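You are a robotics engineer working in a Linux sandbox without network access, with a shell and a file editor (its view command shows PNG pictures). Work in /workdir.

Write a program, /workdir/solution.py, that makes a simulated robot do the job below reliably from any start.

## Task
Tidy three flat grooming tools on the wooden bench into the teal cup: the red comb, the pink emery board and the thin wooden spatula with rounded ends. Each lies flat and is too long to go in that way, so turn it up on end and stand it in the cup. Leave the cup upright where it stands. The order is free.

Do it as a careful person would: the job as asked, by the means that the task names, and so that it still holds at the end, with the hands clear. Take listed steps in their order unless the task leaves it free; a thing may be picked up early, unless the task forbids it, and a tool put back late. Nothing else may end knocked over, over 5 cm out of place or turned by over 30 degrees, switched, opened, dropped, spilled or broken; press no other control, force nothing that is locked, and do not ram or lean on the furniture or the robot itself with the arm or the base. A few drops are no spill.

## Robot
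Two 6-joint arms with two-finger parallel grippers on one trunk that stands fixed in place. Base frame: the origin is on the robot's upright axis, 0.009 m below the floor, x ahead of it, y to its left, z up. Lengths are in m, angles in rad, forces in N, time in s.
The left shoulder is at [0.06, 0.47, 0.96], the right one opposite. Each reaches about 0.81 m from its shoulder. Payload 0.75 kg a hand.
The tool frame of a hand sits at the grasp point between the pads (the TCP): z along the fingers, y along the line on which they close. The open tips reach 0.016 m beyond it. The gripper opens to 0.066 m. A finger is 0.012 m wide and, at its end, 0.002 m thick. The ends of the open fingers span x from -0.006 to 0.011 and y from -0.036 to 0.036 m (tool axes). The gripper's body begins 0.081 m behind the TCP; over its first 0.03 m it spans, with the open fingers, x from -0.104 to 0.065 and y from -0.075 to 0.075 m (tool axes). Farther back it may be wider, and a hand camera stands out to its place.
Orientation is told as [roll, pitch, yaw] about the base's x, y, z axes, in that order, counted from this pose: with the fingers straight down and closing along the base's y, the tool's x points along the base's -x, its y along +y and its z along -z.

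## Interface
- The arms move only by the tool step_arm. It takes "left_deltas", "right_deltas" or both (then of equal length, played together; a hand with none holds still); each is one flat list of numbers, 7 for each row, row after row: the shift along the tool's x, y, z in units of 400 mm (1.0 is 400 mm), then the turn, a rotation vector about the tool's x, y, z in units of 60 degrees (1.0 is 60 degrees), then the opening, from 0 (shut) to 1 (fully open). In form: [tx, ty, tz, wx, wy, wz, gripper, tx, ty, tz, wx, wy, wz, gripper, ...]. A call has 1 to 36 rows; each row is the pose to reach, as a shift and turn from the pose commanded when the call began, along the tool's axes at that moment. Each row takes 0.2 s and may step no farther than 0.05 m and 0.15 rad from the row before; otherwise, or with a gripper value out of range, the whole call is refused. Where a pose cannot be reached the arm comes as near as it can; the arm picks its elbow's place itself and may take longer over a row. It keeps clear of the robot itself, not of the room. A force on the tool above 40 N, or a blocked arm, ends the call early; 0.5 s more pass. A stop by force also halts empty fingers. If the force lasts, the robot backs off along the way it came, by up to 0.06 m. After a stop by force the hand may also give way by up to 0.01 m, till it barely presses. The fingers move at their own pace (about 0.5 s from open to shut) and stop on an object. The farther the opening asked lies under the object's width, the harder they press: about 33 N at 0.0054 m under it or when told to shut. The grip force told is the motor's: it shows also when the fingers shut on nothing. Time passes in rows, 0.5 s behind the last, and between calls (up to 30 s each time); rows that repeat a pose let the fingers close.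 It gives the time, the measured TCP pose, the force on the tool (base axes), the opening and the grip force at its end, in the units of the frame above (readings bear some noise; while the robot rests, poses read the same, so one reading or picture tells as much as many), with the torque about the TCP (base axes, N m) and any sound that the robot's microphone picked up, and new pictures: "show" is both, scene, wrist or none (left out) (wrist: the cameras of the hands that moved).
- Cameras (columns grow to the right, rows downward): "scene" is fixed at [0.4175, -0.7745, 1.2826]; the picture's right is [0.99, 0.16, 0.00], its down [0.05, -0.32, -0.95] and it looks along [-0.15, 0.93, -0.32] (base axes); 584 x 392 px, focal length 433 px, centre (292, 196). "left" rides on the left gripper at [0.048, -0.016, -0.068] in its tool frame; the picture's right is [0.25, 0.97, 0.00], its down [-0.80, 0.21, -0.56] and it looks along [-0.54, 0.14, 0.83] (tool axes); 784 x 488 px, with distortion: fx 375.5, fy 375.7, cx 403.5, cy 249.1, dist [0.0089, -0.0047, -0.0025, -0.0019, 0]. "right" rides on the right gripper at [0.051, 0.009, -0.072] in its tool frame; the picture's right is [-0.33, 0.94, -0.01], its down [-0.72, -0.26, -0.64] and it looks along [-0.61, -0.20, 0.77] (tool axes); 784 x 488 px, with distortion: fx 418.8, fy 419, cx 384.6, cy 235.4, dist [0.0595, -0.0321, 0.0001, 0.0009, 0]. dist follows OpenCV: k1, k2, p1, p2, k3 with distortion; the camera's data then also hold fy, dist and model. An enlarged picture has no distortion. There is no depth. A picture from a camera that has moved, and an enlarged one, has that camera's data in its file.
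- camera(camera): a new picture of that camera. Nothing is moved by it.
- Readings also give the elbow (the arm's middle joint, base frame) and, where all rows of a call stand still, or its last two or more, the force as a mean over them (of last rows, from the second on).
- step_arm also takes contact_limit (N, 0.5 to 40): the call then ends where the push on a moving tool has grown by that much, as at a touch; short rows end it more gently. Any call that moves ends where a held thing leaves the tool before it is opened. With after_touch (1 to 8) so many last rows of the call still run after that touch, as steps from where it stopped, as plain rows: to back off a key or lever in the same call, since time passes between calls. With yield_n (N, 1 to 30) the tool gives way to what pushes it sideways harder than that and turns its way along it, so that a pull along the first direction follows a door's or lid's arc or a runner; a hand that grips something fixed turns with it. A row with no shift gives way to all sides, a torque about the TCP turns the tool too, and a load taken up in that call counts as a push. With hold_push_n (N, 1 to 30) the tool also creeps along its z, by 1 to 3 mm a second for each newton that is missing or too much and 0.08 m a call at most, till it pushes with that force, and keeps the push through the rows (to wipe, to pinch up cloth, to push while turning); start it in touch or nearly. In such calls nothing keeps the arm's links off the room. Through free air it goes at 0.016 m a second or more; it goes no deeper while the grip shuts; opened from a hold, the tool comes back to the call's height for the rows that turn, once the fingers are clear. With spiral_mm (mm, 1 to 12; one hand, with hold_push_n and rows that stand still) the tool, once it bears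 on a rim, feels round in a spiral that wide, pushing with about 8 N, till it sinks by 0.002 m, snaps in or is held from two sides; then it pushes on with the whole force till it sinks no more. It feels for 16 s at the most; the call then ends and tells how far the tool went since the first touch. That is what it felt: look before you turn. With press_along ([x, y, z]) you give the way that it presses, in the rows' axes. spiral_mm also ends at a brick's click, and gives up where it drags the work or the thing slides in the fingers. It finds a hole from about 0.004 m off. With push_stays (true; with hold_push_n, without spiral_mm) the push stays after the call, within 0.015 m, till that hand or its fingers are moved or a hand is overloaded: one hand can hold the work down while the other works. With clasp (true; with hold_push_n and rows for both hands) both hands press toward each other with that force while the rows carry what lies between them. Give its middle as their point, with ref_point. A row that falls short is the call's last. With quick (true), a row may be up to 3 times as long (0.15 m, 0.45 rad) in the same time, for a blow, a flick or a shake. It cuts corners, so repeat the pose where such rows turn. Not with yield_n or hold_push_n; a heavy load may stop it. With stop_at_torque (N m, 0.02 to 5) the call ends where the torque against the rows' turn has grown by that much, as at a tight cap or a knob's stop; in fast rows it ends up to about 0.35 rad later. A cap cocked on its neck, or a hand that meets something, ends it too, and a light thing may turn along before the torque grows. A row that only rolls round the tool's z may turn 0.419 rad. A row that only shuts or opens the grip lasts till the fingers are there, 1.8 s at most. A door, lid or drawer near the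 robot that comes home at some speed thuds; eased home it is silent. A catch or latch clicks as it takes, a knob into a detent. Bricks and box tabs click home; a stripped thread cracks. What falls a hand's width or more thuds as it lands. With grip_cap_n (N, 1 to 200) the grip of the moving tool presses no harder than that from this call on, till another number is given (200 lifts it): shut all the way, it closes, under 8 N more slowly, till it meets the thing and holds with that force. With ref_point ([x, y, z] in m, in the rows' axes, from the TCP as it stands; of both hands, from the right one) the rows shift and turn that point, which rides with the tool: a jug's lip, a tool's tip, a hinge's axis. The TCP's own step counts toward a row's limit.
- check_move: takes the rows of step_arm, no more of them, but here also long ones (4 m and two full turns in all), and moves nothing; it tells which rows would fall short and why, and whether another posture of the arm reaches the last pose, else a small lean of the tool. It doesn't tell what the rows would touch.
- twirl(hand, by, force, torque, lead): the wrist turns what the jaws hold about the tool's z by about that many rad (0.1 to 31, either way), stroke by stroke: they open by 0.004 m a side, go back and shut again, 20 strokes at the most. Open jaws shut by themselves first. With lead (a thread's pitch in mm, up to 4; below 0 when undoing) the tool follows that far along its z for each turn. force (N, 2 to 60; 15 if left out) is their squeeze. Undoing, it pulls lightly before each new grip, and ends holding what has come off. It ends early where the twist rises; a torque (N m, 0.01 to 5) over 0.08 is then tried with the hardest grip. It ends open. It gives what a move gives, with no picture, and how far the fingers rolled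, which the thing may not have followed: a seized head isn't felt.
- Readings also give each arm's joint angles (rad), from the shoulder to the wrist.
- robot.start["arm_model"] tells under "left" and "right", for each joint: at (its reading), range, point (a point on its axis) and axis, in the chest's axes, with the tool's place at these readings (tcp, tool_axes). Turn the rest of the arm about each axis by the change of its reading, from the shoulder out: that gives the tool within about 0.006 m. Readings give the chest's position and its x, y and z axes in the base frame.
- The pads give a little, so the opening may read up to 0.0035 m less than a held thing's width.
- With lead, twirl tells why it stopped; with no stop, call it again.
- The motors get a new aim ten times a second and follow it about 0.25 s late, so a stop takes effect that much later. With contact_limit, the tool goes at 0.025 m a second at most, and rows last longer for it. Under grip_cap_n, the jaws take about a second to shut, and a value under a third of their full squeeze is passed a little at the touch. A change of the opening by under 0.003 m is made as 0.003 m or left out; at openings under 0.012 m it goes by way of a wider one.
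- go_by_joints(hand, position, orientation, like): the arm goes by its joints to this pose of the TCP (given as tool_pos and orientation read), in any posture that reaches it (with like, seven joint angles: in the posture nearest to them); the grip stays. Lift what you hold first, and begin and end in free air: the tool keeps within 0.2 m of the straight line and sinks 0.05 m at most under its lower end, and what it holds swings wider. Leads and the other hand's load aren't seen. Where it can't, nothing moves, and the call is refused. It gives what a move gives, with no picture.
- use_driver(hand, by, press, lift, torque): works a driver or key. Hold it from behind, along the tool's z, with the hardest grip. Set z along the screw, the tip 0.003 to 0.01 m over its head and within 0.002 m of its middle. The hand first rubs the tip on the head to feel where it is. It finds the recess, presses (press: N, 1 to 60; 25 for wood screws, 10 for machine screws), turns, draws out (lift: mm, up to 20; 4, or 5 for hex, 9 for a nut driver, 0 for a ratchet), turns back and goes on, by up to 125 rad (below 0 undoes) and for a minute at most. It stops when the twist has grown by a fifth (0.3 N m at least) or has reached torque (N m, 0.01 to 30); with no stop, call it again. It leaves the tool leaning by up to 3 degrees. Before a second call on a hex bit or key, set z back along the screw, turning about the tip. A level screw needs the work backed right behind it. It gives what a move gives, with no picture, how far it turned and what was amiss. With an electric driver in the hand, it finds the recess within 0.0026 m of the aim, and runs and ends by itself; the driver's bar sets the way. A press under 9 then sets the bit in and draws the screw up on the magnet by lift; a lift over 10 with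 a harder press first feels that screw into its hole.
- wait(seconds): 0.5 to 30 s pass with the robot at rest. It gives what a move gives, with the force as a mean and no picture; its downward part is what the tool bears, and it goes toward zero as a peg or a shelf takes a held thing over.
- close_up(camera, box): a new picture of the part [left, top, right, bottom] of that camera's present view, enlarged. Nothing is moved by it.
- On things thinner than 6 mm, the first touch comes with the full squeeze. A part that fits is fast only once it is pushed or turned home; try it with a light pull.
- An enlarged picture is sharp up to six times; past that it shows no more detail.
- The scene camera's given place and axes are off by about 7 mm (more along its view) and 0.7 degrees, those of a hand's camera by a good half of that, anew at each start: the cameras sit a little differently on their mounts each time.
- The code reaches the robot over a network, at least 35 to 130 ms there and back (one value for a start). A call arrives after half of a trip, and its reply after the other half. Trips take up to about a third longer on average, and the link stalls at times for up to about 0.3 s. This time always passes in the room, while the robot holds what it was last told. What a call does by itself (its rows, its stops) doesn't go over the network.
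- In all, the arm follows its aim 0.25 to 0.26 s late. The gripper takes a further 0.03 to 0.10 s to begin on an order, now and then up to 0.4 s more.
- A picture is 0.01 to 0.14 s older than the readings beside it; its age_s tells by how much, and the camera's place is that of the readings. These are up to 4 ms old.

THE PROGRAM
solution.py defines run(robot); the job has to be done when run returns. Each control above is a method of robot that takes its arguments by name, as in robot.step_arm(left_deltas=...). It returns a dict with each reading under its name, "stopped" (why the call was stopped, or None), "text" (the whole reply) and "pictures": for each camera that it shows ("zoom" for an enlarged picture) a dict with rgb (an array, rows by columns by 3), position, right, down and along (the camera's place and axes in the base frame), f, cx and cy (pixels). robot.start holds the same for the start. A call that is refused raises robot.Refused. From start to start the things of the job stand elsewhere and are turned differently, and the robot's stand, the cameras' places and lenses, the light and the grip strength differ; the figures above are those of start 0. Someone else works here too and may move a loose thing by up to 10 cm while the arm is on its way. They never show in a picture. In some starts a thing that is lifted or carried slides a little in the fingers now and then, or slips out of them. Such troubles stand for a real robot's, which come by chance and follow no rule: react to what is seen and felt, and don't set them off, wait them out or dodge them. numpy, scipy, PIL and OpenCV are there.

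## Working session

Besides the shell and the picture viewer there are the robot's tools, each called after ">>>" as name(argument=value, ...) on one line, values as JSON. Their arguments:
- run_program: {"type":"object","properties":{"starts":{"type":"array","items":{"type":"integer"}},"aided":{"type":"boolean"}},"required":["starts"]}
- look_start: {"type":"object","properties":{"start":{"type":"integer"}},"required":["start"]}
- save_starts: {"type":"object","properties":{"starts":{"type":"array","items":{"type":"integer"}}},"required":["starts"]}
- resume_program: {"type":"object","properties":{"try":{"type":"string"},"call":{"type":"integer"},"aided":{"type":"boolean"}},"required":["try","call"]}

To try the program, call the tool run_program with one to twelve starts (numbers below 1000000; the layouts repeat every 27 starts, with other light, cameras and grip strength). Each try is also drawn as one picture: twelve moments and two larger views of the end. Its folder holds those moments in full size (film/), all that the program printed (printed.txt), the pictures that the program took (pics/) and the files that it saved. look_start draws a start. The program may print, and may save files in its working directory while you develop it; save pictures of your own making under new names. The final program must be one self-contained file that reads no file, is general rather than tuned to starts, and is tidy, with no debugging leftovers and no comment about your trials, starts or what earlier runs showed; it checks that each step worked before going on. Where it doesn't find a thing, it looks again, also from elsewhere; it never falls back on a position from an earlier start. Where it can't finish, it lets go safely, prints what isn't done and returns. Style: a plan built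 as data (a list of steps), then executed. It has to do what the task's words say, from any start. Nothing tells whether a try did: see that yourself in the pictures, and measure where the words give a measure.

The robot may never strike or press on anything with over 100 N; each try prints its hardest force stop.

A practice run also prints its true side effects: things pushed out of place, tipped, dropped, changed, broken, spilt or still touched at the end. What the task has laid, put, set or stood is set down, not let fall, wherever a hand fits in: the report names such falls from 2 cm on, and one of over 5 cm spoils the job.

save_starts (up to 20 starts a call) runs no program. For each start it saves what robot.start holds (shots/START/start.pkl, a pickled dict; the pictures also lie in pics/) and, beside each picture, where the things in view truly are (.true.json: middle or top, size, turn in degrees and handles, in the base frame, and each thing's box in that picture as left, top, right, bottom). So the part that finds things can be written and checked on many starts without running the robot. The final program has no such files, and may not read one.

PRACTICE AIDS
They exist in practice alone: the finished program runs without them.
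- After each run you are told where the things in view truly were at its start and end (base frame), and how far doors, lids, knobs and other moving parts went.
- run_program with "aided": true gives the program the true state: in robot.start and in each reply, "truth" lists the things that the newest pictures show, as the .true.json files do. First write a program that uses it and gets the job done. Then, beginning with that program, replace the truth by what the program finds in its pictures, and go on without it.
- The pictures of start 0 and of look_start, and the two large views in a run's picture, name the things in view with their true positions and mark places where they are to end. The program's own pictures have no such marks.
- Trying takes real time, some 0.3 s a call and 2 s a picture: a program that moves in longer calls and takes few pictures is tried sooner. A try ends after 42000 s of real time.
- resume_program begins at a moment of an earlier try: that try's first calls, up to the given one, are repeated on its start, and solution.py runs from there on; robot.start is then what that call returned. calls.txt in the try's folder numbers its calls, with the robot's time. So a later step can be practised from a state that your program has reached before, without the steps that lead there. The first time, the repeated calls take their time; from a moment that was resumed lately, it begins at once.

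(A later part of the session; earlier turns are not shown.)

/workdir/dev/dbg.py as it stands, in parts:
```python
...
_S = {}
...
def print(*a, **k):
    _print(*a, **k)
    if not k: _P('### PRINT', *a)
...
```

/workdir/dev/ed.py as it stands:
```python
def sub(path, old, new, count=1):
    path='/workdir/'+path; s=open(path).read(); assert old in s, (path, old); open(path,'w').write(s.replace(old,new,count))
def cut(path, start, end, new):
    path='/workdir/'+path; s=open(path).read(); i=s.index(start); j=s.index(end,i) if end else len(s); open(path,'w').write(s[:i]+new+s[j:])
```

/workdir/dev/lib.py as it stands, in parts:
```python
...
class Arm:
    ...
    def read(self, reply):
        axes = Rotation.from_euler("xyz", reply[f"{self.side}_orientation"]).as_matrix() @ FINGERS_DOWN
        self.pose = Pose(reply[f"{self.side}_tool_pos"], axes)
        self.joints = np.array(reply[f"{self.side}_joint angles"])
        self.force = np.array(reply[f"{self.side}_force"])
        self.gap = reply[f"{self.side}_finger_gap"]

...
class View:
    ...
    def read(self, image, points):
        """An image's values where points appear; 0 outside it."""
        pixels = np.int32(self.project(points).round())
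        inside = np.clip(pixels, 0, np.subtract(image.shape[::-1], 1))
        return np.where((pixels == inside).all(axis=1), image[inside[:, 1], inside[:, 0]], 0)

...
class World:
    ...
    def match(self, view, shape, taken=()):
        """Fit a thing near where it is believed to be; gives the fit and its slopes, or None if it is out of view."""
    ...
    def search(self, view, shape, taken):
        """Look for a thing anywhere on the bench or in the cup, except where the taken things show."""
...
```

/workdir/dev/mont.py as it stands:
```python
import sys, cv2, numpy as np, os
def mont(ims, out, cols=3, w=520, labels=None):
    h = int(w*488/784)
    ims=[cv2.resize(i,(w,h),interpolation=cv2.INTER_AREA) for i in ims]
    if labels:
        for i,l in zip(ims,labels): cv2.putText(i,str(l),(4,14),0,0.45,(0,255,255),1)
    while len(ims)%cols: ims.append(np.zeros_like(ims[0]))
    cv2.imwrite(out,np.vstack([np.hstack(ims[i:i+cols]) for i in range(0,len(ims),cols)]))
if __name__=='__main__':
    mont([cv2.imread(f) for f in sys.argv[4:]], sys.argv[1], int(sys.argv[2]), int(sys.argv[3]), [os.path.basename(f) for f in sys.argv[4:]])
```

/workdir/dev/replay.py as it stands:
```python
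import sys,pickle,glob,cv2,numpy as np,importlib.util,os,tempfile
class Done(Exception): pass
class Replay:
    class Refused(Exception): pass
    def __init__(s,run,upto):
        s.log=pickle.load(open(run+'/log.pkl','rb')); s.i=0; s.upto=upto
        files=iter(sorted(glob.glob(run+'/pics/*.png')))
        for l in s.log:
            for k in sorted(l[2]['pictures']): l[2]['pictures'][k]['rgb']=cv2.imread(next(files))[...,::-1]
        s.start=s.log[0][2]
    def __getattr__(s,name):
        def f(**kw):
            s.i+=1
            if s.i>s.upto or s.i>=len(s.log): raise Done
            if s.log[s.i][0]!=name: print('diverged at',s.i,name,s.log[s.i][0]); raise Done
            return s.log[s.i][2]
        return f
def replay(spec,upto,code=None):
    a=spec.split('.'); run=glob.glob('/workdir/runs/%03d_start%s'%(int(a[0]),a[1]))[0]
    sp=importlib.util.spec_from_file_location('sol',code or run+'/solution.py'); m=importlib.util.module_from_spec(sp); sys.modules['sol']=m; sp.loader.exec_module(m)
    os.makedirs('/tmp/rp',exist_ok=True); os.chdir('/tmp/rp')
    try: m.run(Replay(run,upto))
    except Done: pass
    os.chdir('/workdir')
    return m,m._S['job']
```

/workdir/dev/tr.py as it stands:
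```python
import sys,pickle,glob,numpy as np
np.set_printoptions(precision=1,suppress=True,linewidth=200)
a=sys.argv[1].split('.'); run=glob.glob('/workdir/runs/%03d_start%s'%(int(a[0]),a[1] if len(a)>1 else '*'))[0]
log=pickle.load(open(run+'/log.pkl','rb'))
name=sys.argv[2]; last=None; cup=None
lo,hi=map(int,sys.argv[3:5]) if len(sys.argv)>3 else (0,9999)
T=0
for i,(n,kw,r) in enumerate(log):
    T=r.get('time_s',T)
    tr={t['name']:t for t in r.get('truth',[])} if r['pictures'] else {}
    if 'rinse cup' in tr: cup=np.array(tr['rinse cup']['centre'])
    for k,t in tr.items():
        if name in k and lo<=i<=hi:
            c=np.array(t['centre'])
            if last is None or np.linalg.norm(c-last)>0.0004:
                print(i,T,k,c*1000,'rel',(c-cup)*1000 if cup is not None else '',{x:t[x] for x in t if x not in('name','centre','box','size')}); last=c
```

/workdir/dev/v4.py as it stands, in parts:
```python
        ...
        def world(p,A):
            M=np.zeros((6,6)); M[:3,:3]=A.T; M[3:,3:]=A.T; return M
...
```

```bash
cd /workdir && for s in 54 59; do grep -A9 "PINCH" runs/016_start$s/dbg.txt | grep -v "feel\|touch\|CARRY\|^--" | cut -c1-150; done; grep -B12 "Setback in lower" runs/016_start5[49]/dbg.txt -h | cut -c1-170;  python3 dev/tr.py 16.54 emery 0 140 | head -8; python3 dev/tr.py 16.59 spat | head
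```

```text
13 PINCH comb t 19.3
18   look l ['co'] co n119 s0.97 u1.7 
18   at [-54.2   2.2   1.2] rot [-0.1 -0.  -0.5] q [ 0.8  0.4  0.   1.7 -0.5  0.8  1.2]
19   gap 0.0319
19 LIFT comb t 25.0
21   look l ['co'] co^ n128 s0.96 u0.8  Eco[ 0.8 -5.   1. ] t0/1
21    in hand [ 2.5  0.2 -0.6  0.8 -0.2  2.8] tip [222.5 171.1  34. ] F [ 0.8 -0.5 -9. ]
68 PINCH emery board t 96.1
75   look r ['em'] em n102 s1.00 u0.9 
75   at [-49.1  -1.9   1. ] rot [ 0.3 -0.7 -0.1] q [ 0.4  0.3  0.   1.8  0.4  0.6 -0.9]
76   gap 0.0
76 ### PRINT Setback in pinch (emery board): it is not between the fingers
76 BACK_OUT emery board t 104.0
77   gap 0.03
81 LOCATE emery board t 113.2
98 PINCH emery board t 143.2
105   look r ['em', 'sp'] em n160 s1.00 u0.8 
105   at [-52.4  -0.3   0.6] rot [ 0.2 -0.4  0.4] q [ 0.3  0.5  0.   1.5  0.5  1.1 -1.8]
106   gap 0.0168
106 LIFT emery board t 151.0
108   look r ['em', 'sp'] em^ n85 s1.00 u1.4  Eem[1.  0.8 1.2] t0/1
108    in hand [ 4.1 -0.2 -1.7  1.3 -0.5 -0.5] tip [  62.6 -114.7   32.6] F [-0.2  0.2 -8.9]
165 PINCH emery board t 240.2
172   look r ['em', 'sp'] em n102 s1.00 u0.9 
172   at [-50.   -1.4   0.9] rot [ 0.1 -1.  -0.3] q [ 0.4  0.4  0.   1.7  0.6  0.8 -1.3]
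173   gap 0.0171
173 LIFT emery board t 248.0
175   look r ['em'] em^ n87 s1.00 u0.8  Eem[-0.6  1.3  0.6] t0/1
175    in hand [ 3.5 -0.2 -0.6  1.8 -0.7 -1.6] tip [ 125.1 -108.4   33.2] F [ 0.7  0.1 -9.4]
224 PINCH spatula t 317.0
230   look r ['sp'] sp n101 s1.00 u0.7 
230   at [-51.5  -1.    0.6] rot [ 0.2  0.2 -0.4] q [ 0.5  0.5  0.   1.5  0.4  1.4 -2.4]
231   gap 0.0168
231 LIFT spatula t 323.9
233   look r ['sp'] sp^ n90 s1.00 u0.5  Esp[1.3 1.4 0.5] t0/0
233    in hand [ 0.1  0.  -0.7  0.5  0.2 -2.9] tip [ -91.2 -173.2   32.3] F [-1.1 -0.7 -9.5]
31 PINCH comb t 54.0
36   look l ['co'] co n160 s0.97 u0.9 
36   at [-55.1   1.5   2. ] rot [-0.3  0.2 -0. ] q [ 0.1  0.5  0.   1.5  0.2  1.5 -2.5]
37   gap 0.0321
37 LIFT comb t 59.9
39   look l ['co'] co^ n121 s0.83 u0.7 | sp n124 s0.57 u0.7[0. 1.]  Eco[-0.7 -0.3  0.9] t0/0
39    in hand [ 2.2 -0.2 -0.7 -1.6  0.1  1.2] tip [-19.4 176.4  33.5] F [-1.5 -0.4 -9.5]
99 PINCH emery board t 157.0
106   look r ['em', 'sp'] em n112 s1.00 u1.4 
106   at [-49.8   0.9   1. ] rot [ 0.1 -0.2 -0.1] q [ 1.2  0.7  0.   1.3 -0.6  1.1  1.4]
107   gap 0.0169
107 LIFT emery board t 164.8
109   look r ['em'] em^ n93 s1.00 u0.6  Eem[-0.1 -0.7  0.2] t0/0
109    in hand [ 1.6 -0.1 -0.8  0.   0.1 -1.6] tip [ 126.1 -149.8   32.1] F [-1.8 -2.8 -9.7]
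180 PINCH spatula t 270.7
185   look r ['sp'] sp n109 s1.00 u1.5 
185   at [-50.2   0.1   1.2] rot [ 0.  -0.5 -0.2] q [ 0.5  0.4  0.   1.8  0.4  0.6 -0.7]
186   gap 0.0
186 ### PRINT Setback in pinch (spatula): it is not between the fingers
186 BACK_OUT spatula t 276.5
187   gap 0.0295
191 LOCATE spatula t 284.9
214 PINCH spatula t 325.5
222   look r ['sp'] sp n160 s1.00 u0.8 
222   at [-51.9  -1.6  -0.1] rot [ 0.7 -0.3  0.2] q [ 0.4  0.5  0.   1.5  0.5  1.1 -1.6]
223   gap 0.0169
223 LIFT spatula t 334.4
225   look r ['sp'] sp^ n88 s1.00 u1.0  Esp[-1.4 -0.7 -1.7] t1/0
225    in hand [ 3.8 -0.3 -0.9  1.7 -0.6  1.3] tip [ 102.1 -215.1   32.2] F [-2.8 -0.2 -9.6]
115    in hand [ 7.7 -0.2 -1.   2.3  0.3 -0.7] tip [  9.  -10.3 184.6] F [-18.3 -12.6  -8.7]
118   look r ['cu', 'em'] em^ n80 s0.89 u0.8  Eem[ 1.8 -0.6 -0.5] t83/96
119   look l ['cu', 'co', 'em', 'sp'] em^ n146 s0.99 u1.1[0.8 1. ]  Eem[ 1.  -1.   0.2] t83/96
119    in hand [ 7.9 -0.2 -1.2  2.8  0.2 -0.7] tip [  8.9  -9.6 185.2] F [-18.4 -11.9  -8.5]
121   look l ['cu', 'co', 'em', 'sp'] em^ n110 s1.00 u0.6  Eem[ 0.5 -1.3  1. ] t83/96
121    in hand [ 6.8 -0.2 -1.2  2.8  0.1 -0.7] tip [  9.2 -11.  111.9] F [13.7  9.4  4.4]
123   look l ['cu', 'co', 'em', 'sp'] em^ n88 s1.00 u0.6  Eem[ 0.  -1.3  2.1] t83/97
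123    in hand [ 5.8 -0.2 -1.2  2.8  0.  -0.8] tip [ 10.  -10.7  87.1] F [2.9 1.5 5.1]
135   feel True [-2.8 -1.9 -2.6 -1.9 -2.7 -1.2 -3.  -1.4 -1.8 -0.9 -0.1] Fz [5.2 5.3 4.1 5.8 4.9 4.7 4.6 6.  5.8 7.1 6.7]
136   look l ['cu', 'co', 'sp']   Eem[ 0.7 -0.3  1.9] t82/97
137   look l ['cu', 'co', 'sp']   Eem[ 0.8 -0.3  1.9] t82/97
138   look r ['cu', 'co'] em^ n76 s0.45 u2.4[0.]  Eem[-0.6 -0.5  0.2] t83/97
138 ### PRINT Setback in lower (emery board): it is not to be seen in the fingers
--
117   look l ['cu', 'co', 'em', 'sp'] em^ n146 s0.99 u1.3  Eem[ 1.1 -0.6  2.1] t51/129
117    in hand [ 2.3 -0.4 -1.9 -1.3  2.5 -0.1] tip [ -9.9   1.1 189.9] F [-0.2 -0.5  3.6]
120   look r ['cu', 'co', 'em'] em^ n91 s1.00 u0.5  Eem[1.8 0.1 1.8] t53/127
121   look l ['cu', 'co', 'em', 'sp'] em^ n146 s0.98 u1.4  Eem[ 1.3 -0.2  2.3] t53/127
121    in hand [ 2.4 -0.4 -2.  -1.1  2.5 -0. ] tip [-13.8   3.1 184.6] F [-0.7 -8.9 -7.6]
123   look l ['cu', 'co', 'em', 'sp'] em^ n144 s1.00 u1.0  Eem[ 1.6 -0.5  1.1] t67/114
123    in hand [ 2.8 -0.4 -1.8 -1.7  2.3  0. ] tip [-13.5   3.3 113.6] F [ -3.  -33.1  -3.4]
125   look l ['cu', 'co', 'em', 'sp'] em^ n143 s1.00 u0.8  Eem[ 0.6 -0.3  2.8] t72/108
125    in hand [ 1.6 -0.5 -2.1 -2.1  2.7 -0.1] tip [-12.6   4.8  86.9] F [ -2.4 -32.5  -3.4]
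129   feel True [ 0.  -0.8] Fz [2.5 4.6]
130   look l ['cu', 'co', 'em', 'sp'] em^ n84 s1.00 u0.9  Eem[1.3 0.  4.2] t82/97
130    in hand [ 0.  -0.4 -1.8 -1.8  3.8 -0.1] tip [-11.3   5.7  27.4] F [-1.4  3.6  4.6]
130 ### PRINT Setback in lower (emery board): its tip did not reach the cup's floor
0 0.0 emery board [ 485. -176.  871.] rel [ 101. -193.  -48.] {'yaw': 175.0, 'tilt': 0, 'foot_top_z': [0.869, 0.874]}
82 113.2 emery board [ 488. -176.  871.] rel [ 104. -192.  -48.] {'yaw': 167.0, 'tilt': 0, 'foot_top_z': [0.869, 0.874]}
108 152.6 emery board [ 464. -172.  900.] rel [  80. -188.  -19.] {'yaw': -166.0, 'tilt': 1, 'foot_top_z': [0.898, 0.903]}
113 169.7 emery board [ 396.   -3. 1127.] rel [ 12. -19. 208.] {'yaw': 22.0, 'tilt': 97, 'foot_top_z': [1.053, 1.202]}
118 173.6 emery board [ 395.   -1. 1128.] rel [ 11. -17. 209.] {'yaw': 23.0, 'tilt': 96, 'foot_top_z': [1.053, 1.203]}
121 176.8 emery board [ 396.   -2. 1054.] rel [ 12. -18. 135.] {'yaw': 23.0, 'tilt': 96, 'foot_top_z': [0.979, 1.129]}
123 178.8 emery board [ 397.   -2. 1028.] rel [ 13. -18. 109.] {'yaw': 23.0, 'tilt': 97, 'foot_top_z': [0.953, 1.103]}
136 192.0 emery board [397.   0. 948.] rel [ 13. -17.  29.] {'yaw': 23.0, 'tilt': 97, 'foot_top_z': [0.873, 1.022]}
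0 0.0 wooden spatula [ 498. -167.  853.] rel [ 140. -294.  -48.] {'yaw': 171.0, 'tilt': 0, 'foot_top_z': [0.851, 0.855]}
193 289.1 wooden spatula [ 500. -165.  853.] rel [ 141. -292.  -48.] {'yaw': 161.0, 'tilt': 0, 'foot_top_z': [0.851, 0.855]}
225 335.9 wooden spatula [ 475. -161.  884.] rel [ 116. -288.  -17.] {'yaw': -170.0, 'tilt': 0, 'foot_top_z': [0.881, 0.886]}
230 350.8 wooden spatula [ 353.  106. 1110.] rel [ -6. -21. 209.] {'yaw': 2.0, 'tilt': 97, 'foot_top_z': [1.036, 1.185]}
235 354.0 wooden spatula [ 352.  106. 1109.] rel [ -7. -21. 208.] {'yaw': 4.0, 'tilt': 97, 'foot_top_z': [1.034, 1.184]}
239 358.4 wooden spatula [ 353.  105. 1040.] rel [ -6. -22. 139.] {'yaw': 4.0, 'tilt': 98, 'foot_top_z': [0.966, 1.115]}
241 360.6 wooden spatula [ 353.  106. 1008.] rel [ -6. -21. 107.] {'yaw': 5.0, 'tilt': 98, 'foot_top_z': [0.934, 1.083]}
254 374.0 wooden spatula [353. 106. 929.] rel [ -6. -21.  28.] {'yaw': 4.0, 'tilt': 97, 'foot_top_z': [0.855, 1.004]}
258 380.0 wooden spatula [357. 103. 929.] rel [ -2. -24.  28.] {'yaw': -1.0, 'tilt': 100, 'foot_top_z': [0.854, 1.004]}
```

```bash
cd /workdir && python3 - <<'E'
import glob,re,numpy as np
A=[];Z=[]
for f in sorted(glob.glob('runs/*/dbg.txt')):
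    if int(f[5:8])<9: continue
    L=open(f).read().split('\n')
    for i,l in enumerate(L):
        m=re.search(r'  at \[(.*?)\] rot',l)
        if m:
            v=[float(x) for x in m.group(1).split()]; g=float(L[i+1].split()[-1]) if 'gap' in L[i+1] else -1
            t=re.search(r'touch at (\S+)',L[i-1]); t=float(t.group(1)) if t else np.nan
            A.append((*v,t,g))
            if g<0.01 or not abs(t)<2.6: print(f,v,round(t,1),g,[x for x in L[i-4:i] if 'feel' in x])
        if 'RELEASE' in l:
            m=re.search(r'tip \[(.*?)\]',L[i-1]); Z.append(float(m.group(1).split()[2]))
A=np.array(A); print(len(A),np.nanmean(A,0),np.nanstd(A,0)); print(np.sort(Z))
E
```

```text
runs/009_start12/dbg.txt [-50.3, 0.7, 1.3] 2.9 0.0169 ['173   feel True [-2.  -1.4 -1.6  0. ] Fz [ 6.1  6.2  7.8 10.5]']
runs/009_start4/dbg.txt [-58.5, 1.7, 1.5] 3.2 0.0318 ['20   feel True [-2.6 -1.5 -2.3  0.  -0.2] Fz [ 6.7  7.4  6.7  9.8 15.3]']
runs/013_start29/dbg.txt [-51.2, 2.5, 2.0] 5.0 0.0 ['130   feel True [-1.2 -1.2 -2.3 -1.   0.  -0.5] Fz [ 1.   0.8  0.5  0.3 -0.9  1.1]']
runs/013_start31/dbg.txt [-56.1, 0.8, 1.5] 3.3 0.0319 ['23   feel True [-1.5 -1.4 -2.3  0.  -1.2  0.   0. ] Fz [ 1.   0.5 -0.7 -1.   1.7 -0.1  3.7]']
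runs/014_start32/dbg.txt [-50.7, 0.8, 1.5] 3.0 0.0171 ['85   feel True [-5.4 -0.5 -0.4] Fz [5.  4.9 5.5]']
runs/016_start54/dbg.txt [-54.2, 2.2, 1.2] 3.5 0.0319 ['17   feel True [-2.  -2.3 -0.5  0. ] Fz [5.7 5.2 7.8 9.2]']
runs/016_start54/dbg.txt [-49.1, -1.9, 1.0] 2.4 0.0 ['74   feel True [-1.1 -2.4 -2.2 -2.3  0.  -0.2] Fz [ 6.4  6.8  6.4  7.5  8.2 14.1]']
runs/016_start59/dbg.txt [-55.1, 1.5, 2.0] 3.6 0.0321 ['35   feel True [-2.7 -3.1 -0.1 -0.1] Fz [ 5.9  5.1  9.6 12.3]']
runs/016_start59/dbg.txt [-50.2, 0.1, 1.2] 2.8 0.0 ['184   feel True [-2.2 -1.2 -2.2 -0.4] Fz [ 6.7  6.3  6.5 11.2]']
101 [-5.11049505e+01  1.18811881e-02  5.99009901e-01  1.25202131e+00
  2.07049505e-02] [1.11969884e+01 1.09221250e+00 4.72301097e-01 9.53684187e-01
 7.65901237e-03]
[-3.7  3.1  3.1  3.2  3.5  3.7  3.8  3.9  4.1  4.1  4.3  4.9  5.2  5.5
  5.7  5.7  5.7  5.9  6.   6.4  6.5  6.6  6.6  6.6  6.8  6.9  7.   7.
  7.   7.1  7.1  7.2  7.2  7.3  7.5  7.6  7.7  7.8  7.8  7.8  7.9  7.9
  7.9  8.1  8.2  8.2  8.2  8.2  8.2  8.6  8.6  8.6  8.8  8.8  8.9  9.
  9.2  9.3  9.3  9.5  9.5  9.7  9.9 10.  10.6 12.1 12.5 14.3 18.8 19.3
 22.2 22.2 23.1 25. ]
```

```bash
cd /workdir && python3 - <<'E'
import glob,re,numpy as np
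for f in sorted(glob.glob('runs/*/dbg.txt')):
    if int(f[5:8])<9: continue
    L=open(f).read().split('\n')
    for i,l in enumerate(L):
        if 'RELEASE' in l:
            m=re.search(r'tip \[(.*?)\]',L[i-1]); z=float(m.group(1).split()[2])
            if z>9.4 or z<2: print(f[5:-8],z,[x for x in L[i-5:i] if 'feel' in x][0][:170],L[i-2][-28:])
E
```

```text
009_start0 9.5 208   feel True [-1.1 -2.8 -1.8 -1.9 -3.1 -1.3 -2.9 -1.4 -0.3 -0.1] Fz [5.9 5.7 6.  6.1 4.2 6.1 5.3 5.5 6.9 8. ] 1.1  Esp[0.4 0.1 4.7] t84/96
009_start10 9.7 205   feel True [-3.5 -1.1 -3.  -1.4 -1.9 -2.3 -1.2  0.   0. ] Fz [4.1 5.8 3.8 5.3 4.9 4.9 5.4 6.6 6.6]   Eem[-1.9  0.9  4.7] t83/96
009_start4 25.0 50   feel True [-0.9  0. ] Fz [2.8 4.5]   Eco[-1.   1.3  1.8] t83/97
009_start9 22.2 47   feel True [-2.2 -2.1 -0.8 -0.2] Fz [-1.4 -1.   3.1  4.6]   Eco[-1.3 -0.4  1.8] t83/97
010_start11 10.6 51   feel True [-1.9 -3.  -1.9 -1.3 -2.3 -1.6 -2.4 -2.4 -0.2 -0.1] Fz [5.2 4.4 5.1 5.8 6.4 6.2 5.7 4.4 5.3 6.9]   Eco[ 0.3 -0.1  3.9] t83/97
010_start37 -3.7 99   feel False [-1.7 -1.7 -2.9 -1.4 -1.4 -2.4 -2.4 -1.3 -2.2 -1.7 -2.4 -2.1 -2.5 -2.  -2.7] Fz [5.4 6.  4.4 5.8 5.6 5.6 4.8 4.9 5.5 5.2 5.1 5.4 5.5 4.2 4.4] co[ -0.6  -2.9 -42.2] t82/91
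010_start8 9.9 51   feel True [-2.3 -2.5 -1.7 -1.7 -1.7 -1.5 -2.8 -1.7 -0.1 -0.3] Fz [4.9 5.8 4.5 3.7 4.6 5.  4.6 5.3 5.7 7. ]   Eco[-2.4 -1.9  4. ] t82/98
012_start13 9.5 57   feel True [-1.7 -2.2 -3.1 -2.  -1.7 -1.5 -1.8 -0.6 -0.1] Fz [5.5 4.3 3.8 4.3 3.9 4.3 3.9 4.7 7.2]   Eco[-2.7 -0.4  3.8] t83/96
012_start14 14.3 64   feel True [-2.  -1.8 -2.  -1.5 -2.  -2.1 -1.6 -1.2 -0.1  0. ] Fz [6.8 6.2 7.5 7.1 6.4 6.3 7.6 8.2 3.9 7.1]   Eco[-2.6 -7.2  6.4] t83/83
012_start35 12.1 52   feel True [-2.3 -2.  -1.9 -1.9 -1.7 -1.9 -2.3  0.  -0.1] Fz [6.  4.5 5.9 5.4 5.5 4.3 6.9 6.1 6.9]   Eco[-2.4 -1.2  5.6] t82/97
012_start38 10.0 73   feel True [-3.1 -0.9 -1.6 -3.6 -1.8 -1.9 -2.5 -2.3 -0.2 -0.1] Fz [4.9 5.8 6.  4.7 4.8 5.2 6.7 5.2 6.9 7.7]   Eco[-0.7  0.1  3.4] t82/97
013_start28 18.8 282   feel True [-0.5  0. ] Fz [3.7 3.4]   Esp[-0.7  0.3 -1.1] t84/83
013_start29 22.2 183   feel True [-2.9 -1.3  0.  -0.3] Fz [ 6.6  8.9  8.7 12. ]   Esp[ 0.1 -0.3  3. ] t83/97
013_start31 23.1 87   feel True [ 0.  -0.4] Fz [1.2 2.9] 0.7  Eco[0.4 0.9 1.9] t83/83
014_start27 19.3 216   feel True [ 0.2 -0.5] Fz [0.5 6.3]   Esp[ 0.7  1.1 -1.5] t81/80
016_start54 12.5 49   feel True [-1.6 -2.4 -1.1 -1.7 -2.2 -1.7 -1.8 -2.4 -0.1  0. ] Fz [5.5 5.2 5.6 5.2 5.9 5.4 5.2 4.5 7.2 6.5]   Eco[-1.1 -1.1  4.9] t82/96
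```

```bash
cd /workdir && sed -n '1,/^11[0-9] /p' runs/010_start37/dbg.txt | tail -42 | cut -c1-190; python3 dev/tr.py 10.37 comb 40 112; python3 dev/tr.py 10.37 cup
```

```text
44   grasp ()  left lean 27 inset 0.023 cost 0.00 at [33.9 27.6 86.1]
44 APPROACH comb t 74.4
45   look l ['cu', 'co', 'sp'] co n43 s0.77 u1.4[0.8] 
48   look l ['co'] co n89 s0.85 u1.7 
50   look l ['co'] co n115 s0.90 u1.1 
51 PINCH comb t 82.8
57   feel True [-2.2 -0.8 -2.5 -2.7 -0.1  0. ] Fz [ 5.   6.   6.   4.8  9.9 14. ]
58   look l ['co'] co n160 s0.83 u4.2[0.9 0.8] 
58   touch at -0.24681069126630817 bench 0.8607086804655362
58   at [-65.8   0.3  -0.3] rot [-0.2 -0.8  0.3] q [ 0.3  0.4  0.   1.7  0.3  1.4 -2.5]
59   gap 0.032
59 LIFT comb t 90.9
61   look l ['co'] co^ n120 s0.68 u1.5[0.7 1. ]  Eco[-5.5 -4.6  0.3] t1/1
61    in hand [ 0.4 -0.5  1.3  0.5  1.   1.3] tip [-148.2  149.2   34.7] F [ 0.  -0.8 -9.1]
62 CARRY comb t 95.4
67   look r ['cu', 'em', 'sp'] co^ n145 s0.43 u5.3[0.  0.4]  Eco[  4.7  -0.1 -16.8] t83/95
67   stand az -110 way -1 stretch 0 aside 0.000 q [0.3 0.4 0.  1.1 1.2 1.7 1.7] watch yaw 42
67 LOWER comb t 111.3
68   look l ['cu', 'co'] co^ n126 s0.71 u3.5[0.4 1. ]  Eco[ -1.2  -5.8 -32.9] t80/95
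69   look r ['cu', 'co', 'em', 'sp'] co^ n154 s0.73 u2.0[0.8 0.3]  Eco[ -3.3  -5.8 -36.4] t80/95
69    in hand [17.  -0.7  2.4  0.1  2.9  3.2] tip [-11.    1.5 168.4] F [-18.    6.4  -7.9]
72   look l ['cu', 'co'] co^ n138 s0.76 u3.8[0.7 1. ]  Eco[ -0.9  -6.2 -47.9] t82/92
73   look r ['cu', 'co', 'em', 'sp'] co^ n160 s0.62 u1.0[0.8 0. ]  Eco[ -1.   -6.4 -48.8] t82/92
73    in hand [27.8 -1.1  3.4  1.   4.3  3.9] tip [  0.3   7.6 179.8] F [-8.5  2.  -2.5]
78   look r ['cu', 'co', 'em', 'sp'] co^ n160 s0.77 u1.2[0.8 0.6]  Eco[  0.   -4.  -49.8] t84/91
78    in hand [29.4 -1.   3.5  0.8  3.9  4.1] tip [  1.9  12.  119.5] F [20.8 -6.5  6.3]
82   look r ['cu', 'co', 'em', 'sp'] co^ n160 s0.67 u2.1[0.7 0. ]  Eco[  0.9  -3.5 -43.3] t83/91
82    in hand [23.6 -1.1  3.8  0.5  4.   4. ] tip [ 5.4 10.6 96. ] F [1.8 0.3 5.2]
99   feel False [-1.7 -1.7 -2.9 -1.4 -1.4 -2.4 -2.4 -1.3 -2.2 -1.7 -2.4 -2.1 -2.5 -2.  -2.7] Fz [5.4 6.  4.4 5.8 5.6 5.6 4.8 4.9 5.5 5.2 5.1 5.4 5.5 4.2 4.4]
100   look r ['cu', 'co', 'em', 'sp'] co^ n84 s0.86 u1.1[0.1]  Eco[ -0.6  -2.9 -42.2] t82/91
100    in hand [23.5 -0.9  4.1  0.5  4.9  4. ] tip [-1.6  8.7 -3.7] F [2.7 0.  4.4]
100 RELEASE comb t 146.2
101   gap 0.0449
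103 CONFIRM comb t 151.3
104   look r ['cu', 'co', 'em', 'sp'] co* n85 s0.98 u3.3  Eco[ 7.   6.8 -7.7] t78/94
104   route l 31 cup 35/35/206 arm 247 z 131 x 0.56 bend 0.04 cpu 0.1
107   look l ['cu', 'co', 'em', 'sp'] co* n87 s0.90 u3.4  Eco[-1.7 -1.   0.9] t84/94
107 LOCATE emery board t 159.4
107 CHOOSE emery board t 159.4
107   grasp ()  right lean 27 inset 0.023 cost 1.86 at [46.1 -5.7 86.1]
107 APPROACH emery board t 159.4
110   look r ['em', 'sp'] em n35 s1.00 u1.3 
40 67.0 wide comb [343. 289. 862.] rel [-75. 189. -47.] {'yaw': -154.0, 'tilt': 0, 'foot_top_z': [0.859, 0.864]}
61 92.5 wide comb [343. 289. 895.] rel [-75. 189. -14.] {'yaw': -152.0, 'tilt': 1, 'foot_top_z': [0.892, 0.898]}
67 111.3 wide comb [ 418.  118. 1139.] rel [  0.  18. 230.] {'yaw': -113.0, 'tilt': 95, 'foot_top_z': [1.059, 1.219]}
72 116.1 wide comb [ 424.  124. 1163.] rel [  6.  24. 254.] {'yaw': -66.0, 'tilt': 92, 'foot_top_z': [1.082, 1.243]}
78 123.0 wide comb [ 423.  124. 1104.] rel [  5.  24. 195.] {'yaw': -33.0, 'tilt': 91, 'foot_top_z': [1.024, 1.185]}
82 127.2 wide comb [ 425.  123. 1074.] rel [  7.  23. 165.] {'yaw': -36.0, 'tilt': 91, 'foot_top_z': [0.993, 1.155]}
100 146.2 wide comb [421. 121. 973.] rel [ 3. 21. 64.] {'yaw': -37.0, 'tilt': 91, 'foot_top_z': [0.893, 1.054]}
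104 151.3 wide comb [429. 117. 943.] rel [11. 17. 34.] {'yaw': -112.0, 'tilt': 94, 'foot_top_z': [0.863, 1.023]}
0 0.0 rinse cup [418. 100. 909.] rel [0. 0. 0.] {'yaw': -62.0, 'tilt': 0, 'foot_top_z': [0.859, 0.959]}
58 88.8 toiletries cupboard door [322. 286. 457.] rel [ -96.  186. -452.] {'handles': [[0.296, 0.084, 0.693]], 'moves': 'turns', 'axis': [0.0, 0.0, -1.0], 'pivot': [0.293, 0.526, -0.001], 'now': 0.0, 'shut_open': [0.0, 95.0]}
61 92.5 rinse cup [418. 100. 909.] rel [0. 0. 0.] {'yaw': -62.0, 'tilt': 0, 'foot_top_z': [0.859, 0.959]}
156 223.9 rinse cup [418. 101. 909.] rel [0. 0. 0.] {'yaw': -62.0, 'tilt': 0, 'foot_top_z': [0.859, 0.959]}
209 299.0 rinse cup [416. 101. 909.] rel [0. 0. 0.] {'yaw': -62.0, 'tilt': 0, 'foot_top_z': [0.859, 0.959]}
```

```bash
cd /workdir && grep -n "1.0 if shape is COMB" runs/010_start37/solution.py; cat dev/lib.py dev/dbg.py > /tmp/cur.py; cd dev; python3 -c "
from replay import *
replay('10.37',104,'/tmp/cur.py')"; tail -32 /tmp/rp/dbg.txt | cut -c1-150; cd ..; python3 dev/show.py 10.37 2 58 61 67 73
```

```text
Setback in pinch (comb): it is not between the fingers
diverged at 45 step_arm camera
44 APPROACH comb t 74.4
44 Traceback (most recent call last):
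  File "/tmp/cur.py", line 1624, in run
    try: _run(robot)
         ~~~~^^^^^^^
  File "/tmp/cur.py", line 1534, in run
    execute(job, make_plan(missing))
    ~~~~~~~^^^^^^^^^^^^^^^^^^^^^^^^^
  File "/tmp/cur.py", line 1522, in execute
    actions = getattr(job, step.action)(step.tool) or ()
              ~~~~~~~~~~~~~~~~~~~~~~~~~^^^^^^^^^^^
  File "/tmp/cur.py", line 1567, in g
    r = f(self, *a, **k)
  File "/tmp/cur.py", line 1348, in approach
    self.swing(grasp.side, planned[-1])
    ~~~~~~~~~~^^^^^^^^^^^^^^^^^^^^^^^^^
  File "/tmp/cur.py", line 1264, in swing
    arm.follow(route(world, side, hand, world.hand(side).inverse().apply(blades(world, side)[::9])))
    ~~~~~~~~~~^^^^^^^^^^^^^^^^^^^^^^^^^^^^^^^^^^^^^^^^^^^^^^^^^^^^^^^^^^^^^^^^^^^^^^^^^^^^^^^^^^^^^^
  File "/tmp/cur.py", line 309, in follow
    self.command(aims + aims[-1:])
    ~~~~~~~~~~~~^^^^^^^^^^^^^^^^^^
  File "/tmp/cur.py", line 289, in command
    reply = self.robot.step_arm(**{f"{self.side}_deltas": [float(value) for value in deltas]})
  File "/tmp/cur.py", line 1554, in g
    r = f(**kw); self.log.append((name, kw, dict(r))); self.t = r.get('time_s', self.t)
  File "/workdir/dev/replay.py", line 15, in f
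    if s.log[s.i][0]!=name: print('diverged at',s.i,name,s.log[s.i][0]); raise Done
                                                                         ^^^^^^^^^^
replay.Done

44 END t 74.4 cpu 6.248604518 pics 15
```

View /workdir/pics/a.png

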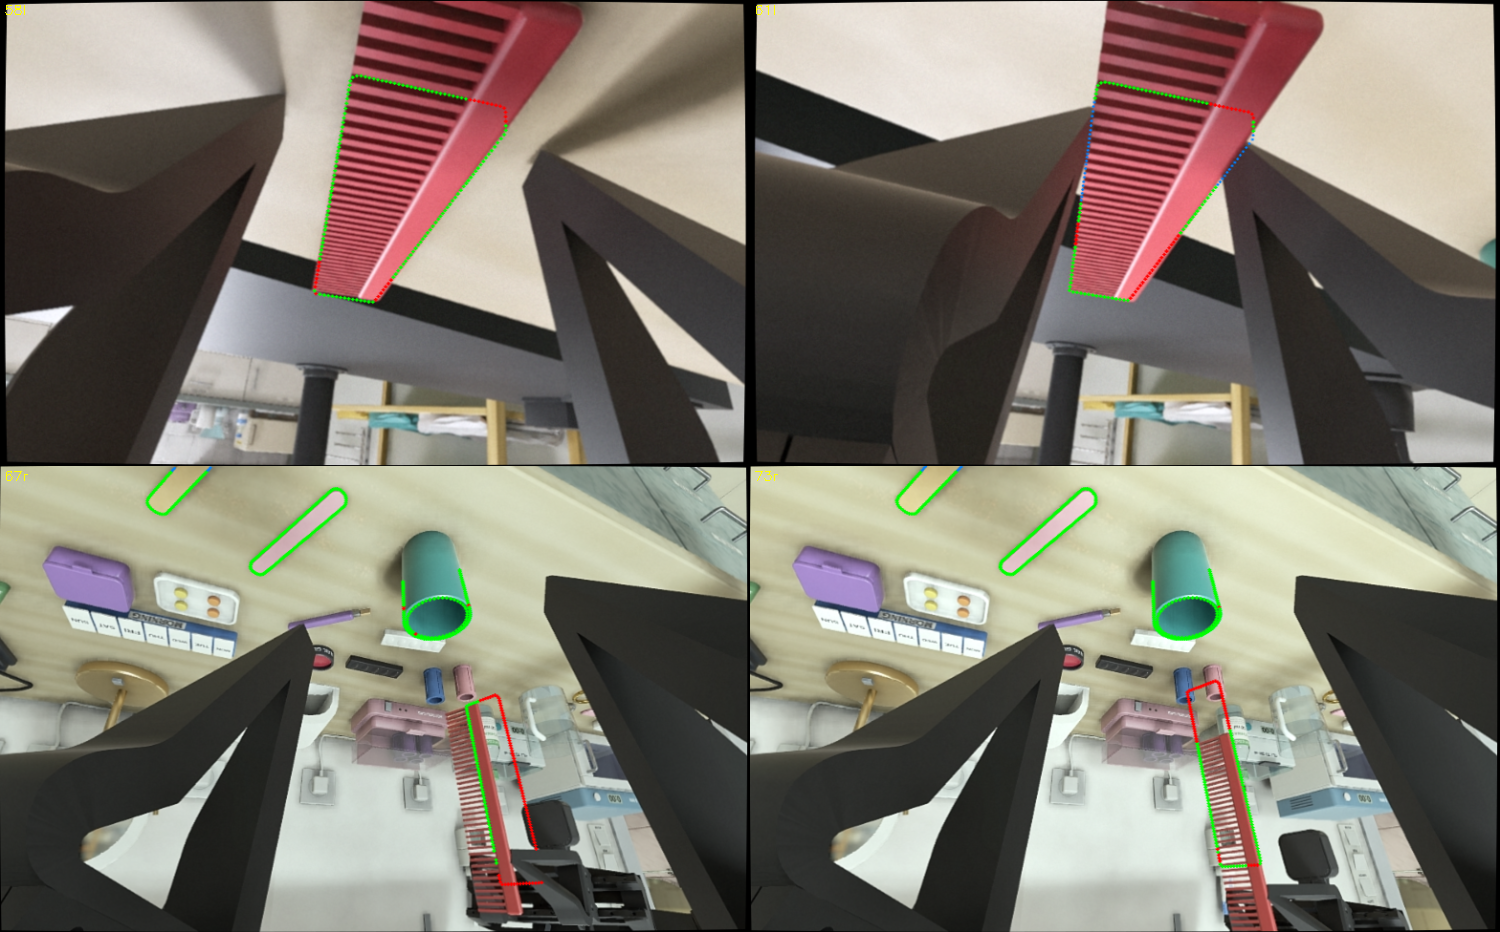

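```bash
cd /workdir/dev && python3 - <<'E'
from ed import *
sub('dev/replay.py',"""            s.i+=1
""","""            if s.m is not None and s.i+1<len(s.log):
                if name=='camera':
                    while s.i+2<len(s.log) and s.log[s.i+1][0]!='camera':
                        s.i+=1
                        for a in s.m._S['job'].world.arms.values():
                            if a.side+'_tool_pos' in s.log[s.i][2]: a.read(s.log[s.i][2])
                else:
                    side=kw.get('hand') or [k[:-7] for k in kw if k.endswith('_deltas')][0]
                    if s.log[s.i+1][0]!=name or side+'_tool_pos' not in s.log[s.i+1][2]:
                        return [l[2] for l in s.log[:s.i+1] if side+'_tool_pos' in l[2]][-1]
            s.i+=1
""")
sub('dev/replay.py',"def __init__(s,run,upto):","def __init__(s,run,upto,m=None):\n        s.m=m")
sub('dev/replay.py',"Replay(run,upto)","Replay(run,upto,m if code else None)")
E
python3 -c "
from replay import *
replay('10.37',104,'/tmp/cur.py')"; grep "^[0-9]" /tmp/rp/dbg.txt | tail -36 | cut -c1-150; cd ..; cat > dev/errs.py <<'E'
import glob,re,numpy as np,sys
for f in sorted(glob.glob('/workdir/runs/*/dbg.txt')):
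    if int(f[14:17])<int(sys.argv[1]): continue
    step='';W={}
    for l in open(f):
        m=re.match(r'\d+ ([A-Z_]+) ',l)
        if m: step=m.group(1)
        m=re.search(r'E(\w\w)\[(.*?)\]',l)
        if m and step=='LOWER':
            v=np.array([float(x) for x in m.group(2).split()]); W.setdefault(m.group(1),[]).append((np.hypot(*v[:2]),abs(v[2])))
    print(f[14:-8],{k:np.max(v[3:] or v,0).round(0).tolist() for k,v in W.items()})
E
python3 dev/errs.py 12
```

```text
Setback in pinch (comb): it is not between the fingers
Setback in approach (comb): a pose is out of the left arm's reach
Setback in approach (comb): a pose is out of the left arm's reach
Setback in approach (comb): the comb is not to be seen
40   look l ['co'] co n144 s0.88 u1.5[0.7 0.9] 
40   touch at 2.4465447103338978 bench 0.8594137301627699
40   at [-52.4   1.    1.4] rot [-0.6  0.3 -0. ] q [ 0.3  0.4  0.   1.7  0.3  1.5 -2.5]
41   gap 0.057
41 ### PRINT Setback in pinch (comb): it is not between the fingers
41 BACK_OUT comb t 68.8
42   gap 0.057
44 LOCATE comb t 74.4
44 CHOOSE comb t 74.4
44   grasp ()  left lean 27 inset 0.023 cost 0.17 at [34.5 27.9 86. ] front 0.22
44 APPROACH comb t 74.4
48   look l ['cu', 'co', 'sp'] co n41 s0.90 u0.5[0.8] 
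48 ### PRINT Setback in approach (comb): a pose is out of the left arm's reach
48 BACK_OUT comb t 74.4
50 LOCATE comb t 78.5
50 CHOOSE comb t 78.5
50   grasp ()  left lean 27 inset 0.023 cost 0.08 at [34.5 27.8 86. ] front 0.22
50 APPROACH comb t 78.5
50   route l 47 cup 131/107/165 arm 365 z 66 x 0.53 bend 0.00 cpu 0.0
54   look l ['co'] co n82 s0.87 u0.6 
54 ### PRINT Setback in approach (comb): a pose is out of the left arm's reach
54 BACK_OUT comb t 78.5
56 LOCATE comb t 80.5
56 CHOOSE comb t 80.5
56   grasp ()  left lean 27 inset 0.023 cost 0.08 at [34.5 27.8 85.9] front 0.22
56 APPROACH comb t 80.5
56   route l 9 cup 117/117/180 arm 481 z 26 x 0.54 bend 0.00 cpu 0.0
58   look l ['co'] co n105 s0.90 u0.7 
62   look l ['co'] co n120 s0.92 u1.9[0.7 1. ] 
66   look l [] co n78 s0.58 u3.4[0.3] 
66   lose comb
66 ### PRINT Setback in approach (comb): the comb is not to be seen
66 BACK_OUT comb t 92.5
67 LOCATE comb t 95.4
70 Traceback (most recent call last):
70 END t 104.2 cpu 8.633207667999999 pics 21
012_start13 {'co': [3.0, 4.0], 'em': [1.0, 5.0], 'sp': [3.0, 3.0]}
012_start14 {'co': [8.0, 6.0], 'em': [2.0, 2.0], 'sp': [4.0, 2.0]}
012_start15 {'co': [1.0, 2.0], 'em': [2.0, 4.0], 'sp': [2.0, 1.0]}
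012_start30 {'co': [3.0, 5.0], 'em': [3.0, 3.0], 'sp': [3.0, 3.0]}
012_start35 {'co': [3.0, 6.0], 'em': [2.0, 3.0], 'sp': [2.0, 4.0]}
012_start38 {'co': [2.0, 3.0], 'em': [1.0, 2.0], 'sp': [2.0, 2.0]}
013_start28 {'co': [2.0, 2.0], 'sp': [2.0, 2.0]}
013_start29 {'sp': [3.0, 3.0]}
013_start31 {'co': [3.0, 2.0], 'sp': [1.0, 2.0]}
013_start34 {'em': [4.0, 1.0]}
014_start27 {'co': [1.0, 13.0], 'em': [3.0, 1.0], 'sp': [2.0, 3.0]}
014_start32 {'co': [3.0, 4.0], 'em': [2.0, 2.0], 'sp': [2.0, 1.0]}
014_start33 {'co': [1.0, 1.0], 'sp': [3.0, 1.0]}
015_start0 {}
016_start54 {'co': [2.0, 5.0], 'em': [2.0, 3.0], 'sp': [1.0, 3.0]}
016_start59 {'co': [2.0, 3.0], 'em': [3.0, 4.0], 'sp': [1.0, 5.0]}Traceback (most recent call last):
  File "<string>", line 3, in <module>
    replay('10.37',104,'/tmp/cur.py')
    ~~~~~~^^^^^^^^^^^^^^^^^^^^^^^^^^^
  File "/workdir/dev/replay.py", line 33, in replay
    try: m.run(Replay(run,upto,m if code else None))
         ~~~~~^^^^^^^^^^^^^^^^^^^^^^^^^^^^^^^^^^^^^^
  File "/tmp/cur.py", line 1624, in run
    try: _run(robot)
         ~~~~^^^^^^^
  File "/tmp/cur.py", line 1534, in run
    execute(job, make_plan(missing))
    ~~~~~~~^^^^^^^^^^^^^^^^^^^^^^^^^
  File "/tmp/cur.py", line 1522, in execute
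    actions = getattr(job, step.action)(step.tool) or ()
              ~~~~~~~~~~~~~~~~~~~~~~~~~^^^^^^^^^^^
  File "/tmp/cur.py", line 1567, in g
    r = f(self, *a, **k)
  File "/tmp/cur.py", line 1322, in locate
    self.world.look(side)
    ~~~~~~~~~~~~~~~^^^^^^
  File "/tmp/cur.py", line 1567, in g
    r = f(self, *a, **k)
  File "/tmp/cur.py", line 772, in look
    view = self.view(side, picture or self.robot.camera(camera=side)["pictures"][side])
                                      ~~~~~~~~~~~~~~~~~~~~~~~~~~~~~~~~~~~~~~~~~~^^^^^^
KeyError: 'left'
```

```bash
cd /workdir && grep -B6 "Setback in pinch" runs/010_start37/dbg.txt | cut -c1-160; awk '/PINCH comb/{f=1} /LOCATE emery/{f=0} f' runs/012_start14/dbg.txt | cut -c1-140;  awk '/PINCH comb/{f=1} /LOCATE emery/{f=0} f' runs/014_start27/dbg.txt | cut -c1-140
```

```text
28   look l ['cu', 'co'] co n40 s0.90 u0.6[0.8] 
31   look l ['co'] co n89 s0.87 u1.2 
33   look l ['co'] co n111 s0.90 u0.9 
34 PINCH comb t 62.0
39   feel True [-1.3 -1.9 -2.  -0.7  0. ] Fz [ 4.8  6.2  6.1 10.7 14.1]
40   look l ['co'] co n160 s0.82 u4.5[0.7 0.7] 
40 ### PRINT Setback in pinch (comb): the fingers came down beside the place
16 PINCH comb t 26.8
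22   feel True [-2.6 -0.9 -1.7 -3.   0.  -0.2] Fz [ 5.8  5.7  8.3  8.8  9.  14.3]
23   look l ['co'] co n160 s0.98 u1.7 
23   touch at 0.5797838635199781 bench 0.8570666961865334
23   at [-57.2  -0.1   0.3] rot [-0.3 -0.6  0.5] q [ 0.5  0.3  0.   1.9 -0.3  0.5  0.7]
24   gap 0.0319
24 LIFT comb t 34.9
26   look l ['co'] co^ n125 s0.90 u0.8  Eco[ 9.4 -7.2  0.2] t0/0
26    in hand [-0.7 -0.5 -0.3 -1.5 -0.1 -0.7] tip [204.5 251.3  28.9] F [ -0.6   0.9 -10.5]
27 CARRY comb t 39.3
31   look r ['co', 'cu', 'sp'] cu n144 s0.92 u6.7 | co^ n116 s0.83 u3.8 | ?cu n144 s0.94 u1.4 | ?sp n160 s1.00 u0.7  Eco[-23.7 -14.2   9.8] 
37   look r ['cu', 'co'] co^ n130 s0.85 u4.6  Eco[-5.5 -7.3  3.5] t84/83
37   stand az -20 way 1 stretch 0 aside 0.000 q [ 1.   0.5  0.   0.8 -0.5  1.  -2.5] watch yaw 94
37 LOWER comb t 70.6
38   look l ['cu', 'co'] co^ n126 s0.95 u1.9[0.9 0.8]  Eco[-4.3 -5.8  0.5] t83/83
39   look r ['cu', 'co'] co^ n136 s0.86 u1.8  Eco[-3.9 -5.3  1.7] t83/83
39    in hand [-3.3 -0.6  1.1 -3.   0.2 -0.9] tip [ 30.6   0.9 178.5] F [ 5.2 -5.4  9.4]
44   look l ['cu', 'co'] co^ n126 s0.94 u0.6[0.9 0.7]  Eco[-4.  -5.5  2.7] t83/82
45   look r ['cu', 'co'] co^ n129 s0.89 u1.6  Eco[-3.6 -5.4  2.8] t82/82
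45    in hand [-3.4 -0.6  0.9 -2.7  0.  -0.7] tip [  8.7  -3.3 187.9] F [-15.4  24.8 -16.4]
49   look r ['cu', 'co'] co^ n139 s0.88 u1.7[0.6 0.9]  Eco[-2.3 -7.4  4. ] t83/83
49    in hand [-4.7 -0.6  0.4 -3.5  0.7 -0.4] tip [ 10.   -6.6 116.8] F [ 13.3 -24.    7. ]
52   look r ['cu', 'co'] co^ n138 s0.84 u0.6[0.6 1. ]  Eco[-1.7 -7.8  5.2] t83/83
52    in hand [-4.9 -0.6  0.2 -3.7  0.4 -0.2] tip [ 9.1 -4.7 95. ] F [  7.7 -13.9   6.4]
64   feel True [-2.  -1.8 -2.  -1.5 -2.  -2.1 -1.6 -1.2 -0.1  0. ] Fz [6.8 6.2 7.5 7.1 6.4 6.3 7.6 8.2 3.9 7.1]
65   look r ['cu', 'co'] co^ n67 s0.76 u0.9[0.4]  Eco[-2.6 -7.2  6.4] t83/83
65    in hand [-6.  -0.6  0.1 -3.1 -0.5 -0. ] tip [ 7.4 -4.3 14.3] F [-0.2  0.8  7.1]
65 RELEASE comb t 100.8
66   gap 0.0448
68 CONFIRM comb t 105.9
69   look r ['cu', 'co'] co* n92 s0.90 u1.0  Eco[-3.3 -9.1  5.3] t80/81
69   route l 30 cup 42/42/250 arm 193 z 153 x 0.45 bend 0.00 cpu 0.0
72   look l ['cu', 'co', 'sp', 'em'] cu n112 s0.96 u3.6 | co* n107 s0.99 u1.8 | ?em n160 s1.00 u0.6  Eco[-1.5 -0.   3. ] t80/81
14 PINCH comb t 21.4
18   feel True [-2.  -1.6 -1.1  0. ] Fz [ 6.3  4.9  7.  10. ]
19   look l ['co'] co n160 s0.98 u1.1 
19   touch at 2.1505723193373516 bench 0.8688612118049774
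19   at [-54.8   0.6   1. ] rot [ 0.6  0.  -0.5] q [ 0.7  0.3  0.   1.8 -0.2  0.6  0.4]
20   gap 0.0321
20 LIFT comb t 27.1
22   look l ['co'] co^ n123 s0.95 u1.9[0.9 0.8]  Eco[-6.   3.4 -0.4] t1/0
22    in hand [-0.8 -0.  -1.2  1.3 -1.1 -2.4] tip [192.4 102.   32.6] F [ 0.2 -1.9 -9.4]
23 CARRY comb t 31.2
27   look r ['cu'] co^ n144 s0.97 u6.8  Eco[-9.1  4.4  5.1] t83/91
27   stand az -20 way 1 stretch 0 aside 0.000 q [ 1.1  0.3  0.   1.  -0.7  1.1 -2.2] watch yaw 101
27 LOWER comb t 44.3
28   look l ['cu'] co^ n129 s0.59 u2.9[0.2 1. ]  Eco[-5.8  4.7  3.7] t83/91
29   look r ['cu'] co^ n143 s0.98 u6.4  Eco[-5.7  4.6  3.6] t83/91
30   look l ['cu', 'co'] co^ n130 s0.62 u1.8[0.2 1. ]  Eco[-0.1  0.4 11.8] t88/91
31   look r ['cu'] co^ n144 s0.94 u5.2  Eco[-0.   0.3 11.8] t88/91
31    in hand [-10.   -0.5   0.3  -6.2   6.2   0.4] tip [ 27.5 -11.2 193.8] F [-4.5 10.8 -2.9]
34   look l ['cu', 'em'] co^ n128 s0.45 u1.0[0.  0.7]  Eco[ 1.1  0.1 13.1] t83/84
35   look r ['cu'] co^ n143 s0.93 u6.9[0.8 0.8]  Eco[ 1.1  0.1 13.1] t83/84
36   look l ['cu', 'co'] co^ n122 s0.91 u1.8 | em n48 s0.79 u1.0[0.]  Eco[ 0.1  0.5 -1.9] t83/84
37   look r ['cu', 'co'] co^ n144 s0.72 u3.0[0.7 0.9]  Eco[-1.  -0.3  1. ] t84/84
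37    in hand [ 3.8 -0.2 -0.9  0.4  6.8 -0.1] tip [  7.1  -2.  174.5] F [  9.6 -21.2  10.6]
39 INJECT cup inspect [-5.4 -5.2  0. ]
40   lose cup
40   look r ['co', 'cu'] cu n141 s0.00 u0.0 | co^ n142 s0.96 u1.4[0.6 1. ] | ?cu n126 s0.83 u0.6  Eco[ 0.2 -0.   0.6] t83/83
40    in hand [ 3.8 -0.2 -0.8 -0.7  6.9  0.3] tip [  7.8  -2.2 115.1] F [ 10.6 -20.8   6.9]
43   look r ['cu', 'co'] co^ n133 s1.00 u0.9  Eco[-0.3  0.1  2.6] t83/83
43    in hand [ 2.4 -0.2 -0.8 -1.1  7.1  0.5] tip [11.1 -3.7 91. ] F [  8.9 -19.3   5. ]
56   feel True [-1.6 -2.7 -1.5 -2.8 -1.7 -2.9 -0.8 -1.9 -2.  -0.2  0. ] Fz [4.9 5.6 5.7 5.  5.8 6.7 6.6 5.5 6.6 7.6 7.2]
57   look r ['cu', 'co'] co^ n63 s0.94 u1.0  Eco[-1.   0.4  2.4] t83/82
57    in hand [ 2.7 -0.2 -0.5 -0.6  6.9  0.6] tip [ 8.3 -2.6  7.8] F [ 1.3 -1.2  7.2]
57 RELEASE comb t 75.2
58   gap 0.0448
60 CONFIRM comb t 80.2
61   look r ['cu', 'co'] co* n84 s0.98 u2.1  Eco[-0.4 -1.   1.3] t78/78
64   look l ['cu', 'co', 'em'] co* n103 s1.00 u1.1  Eco[0.4 1.2 1.6] t78/78
```

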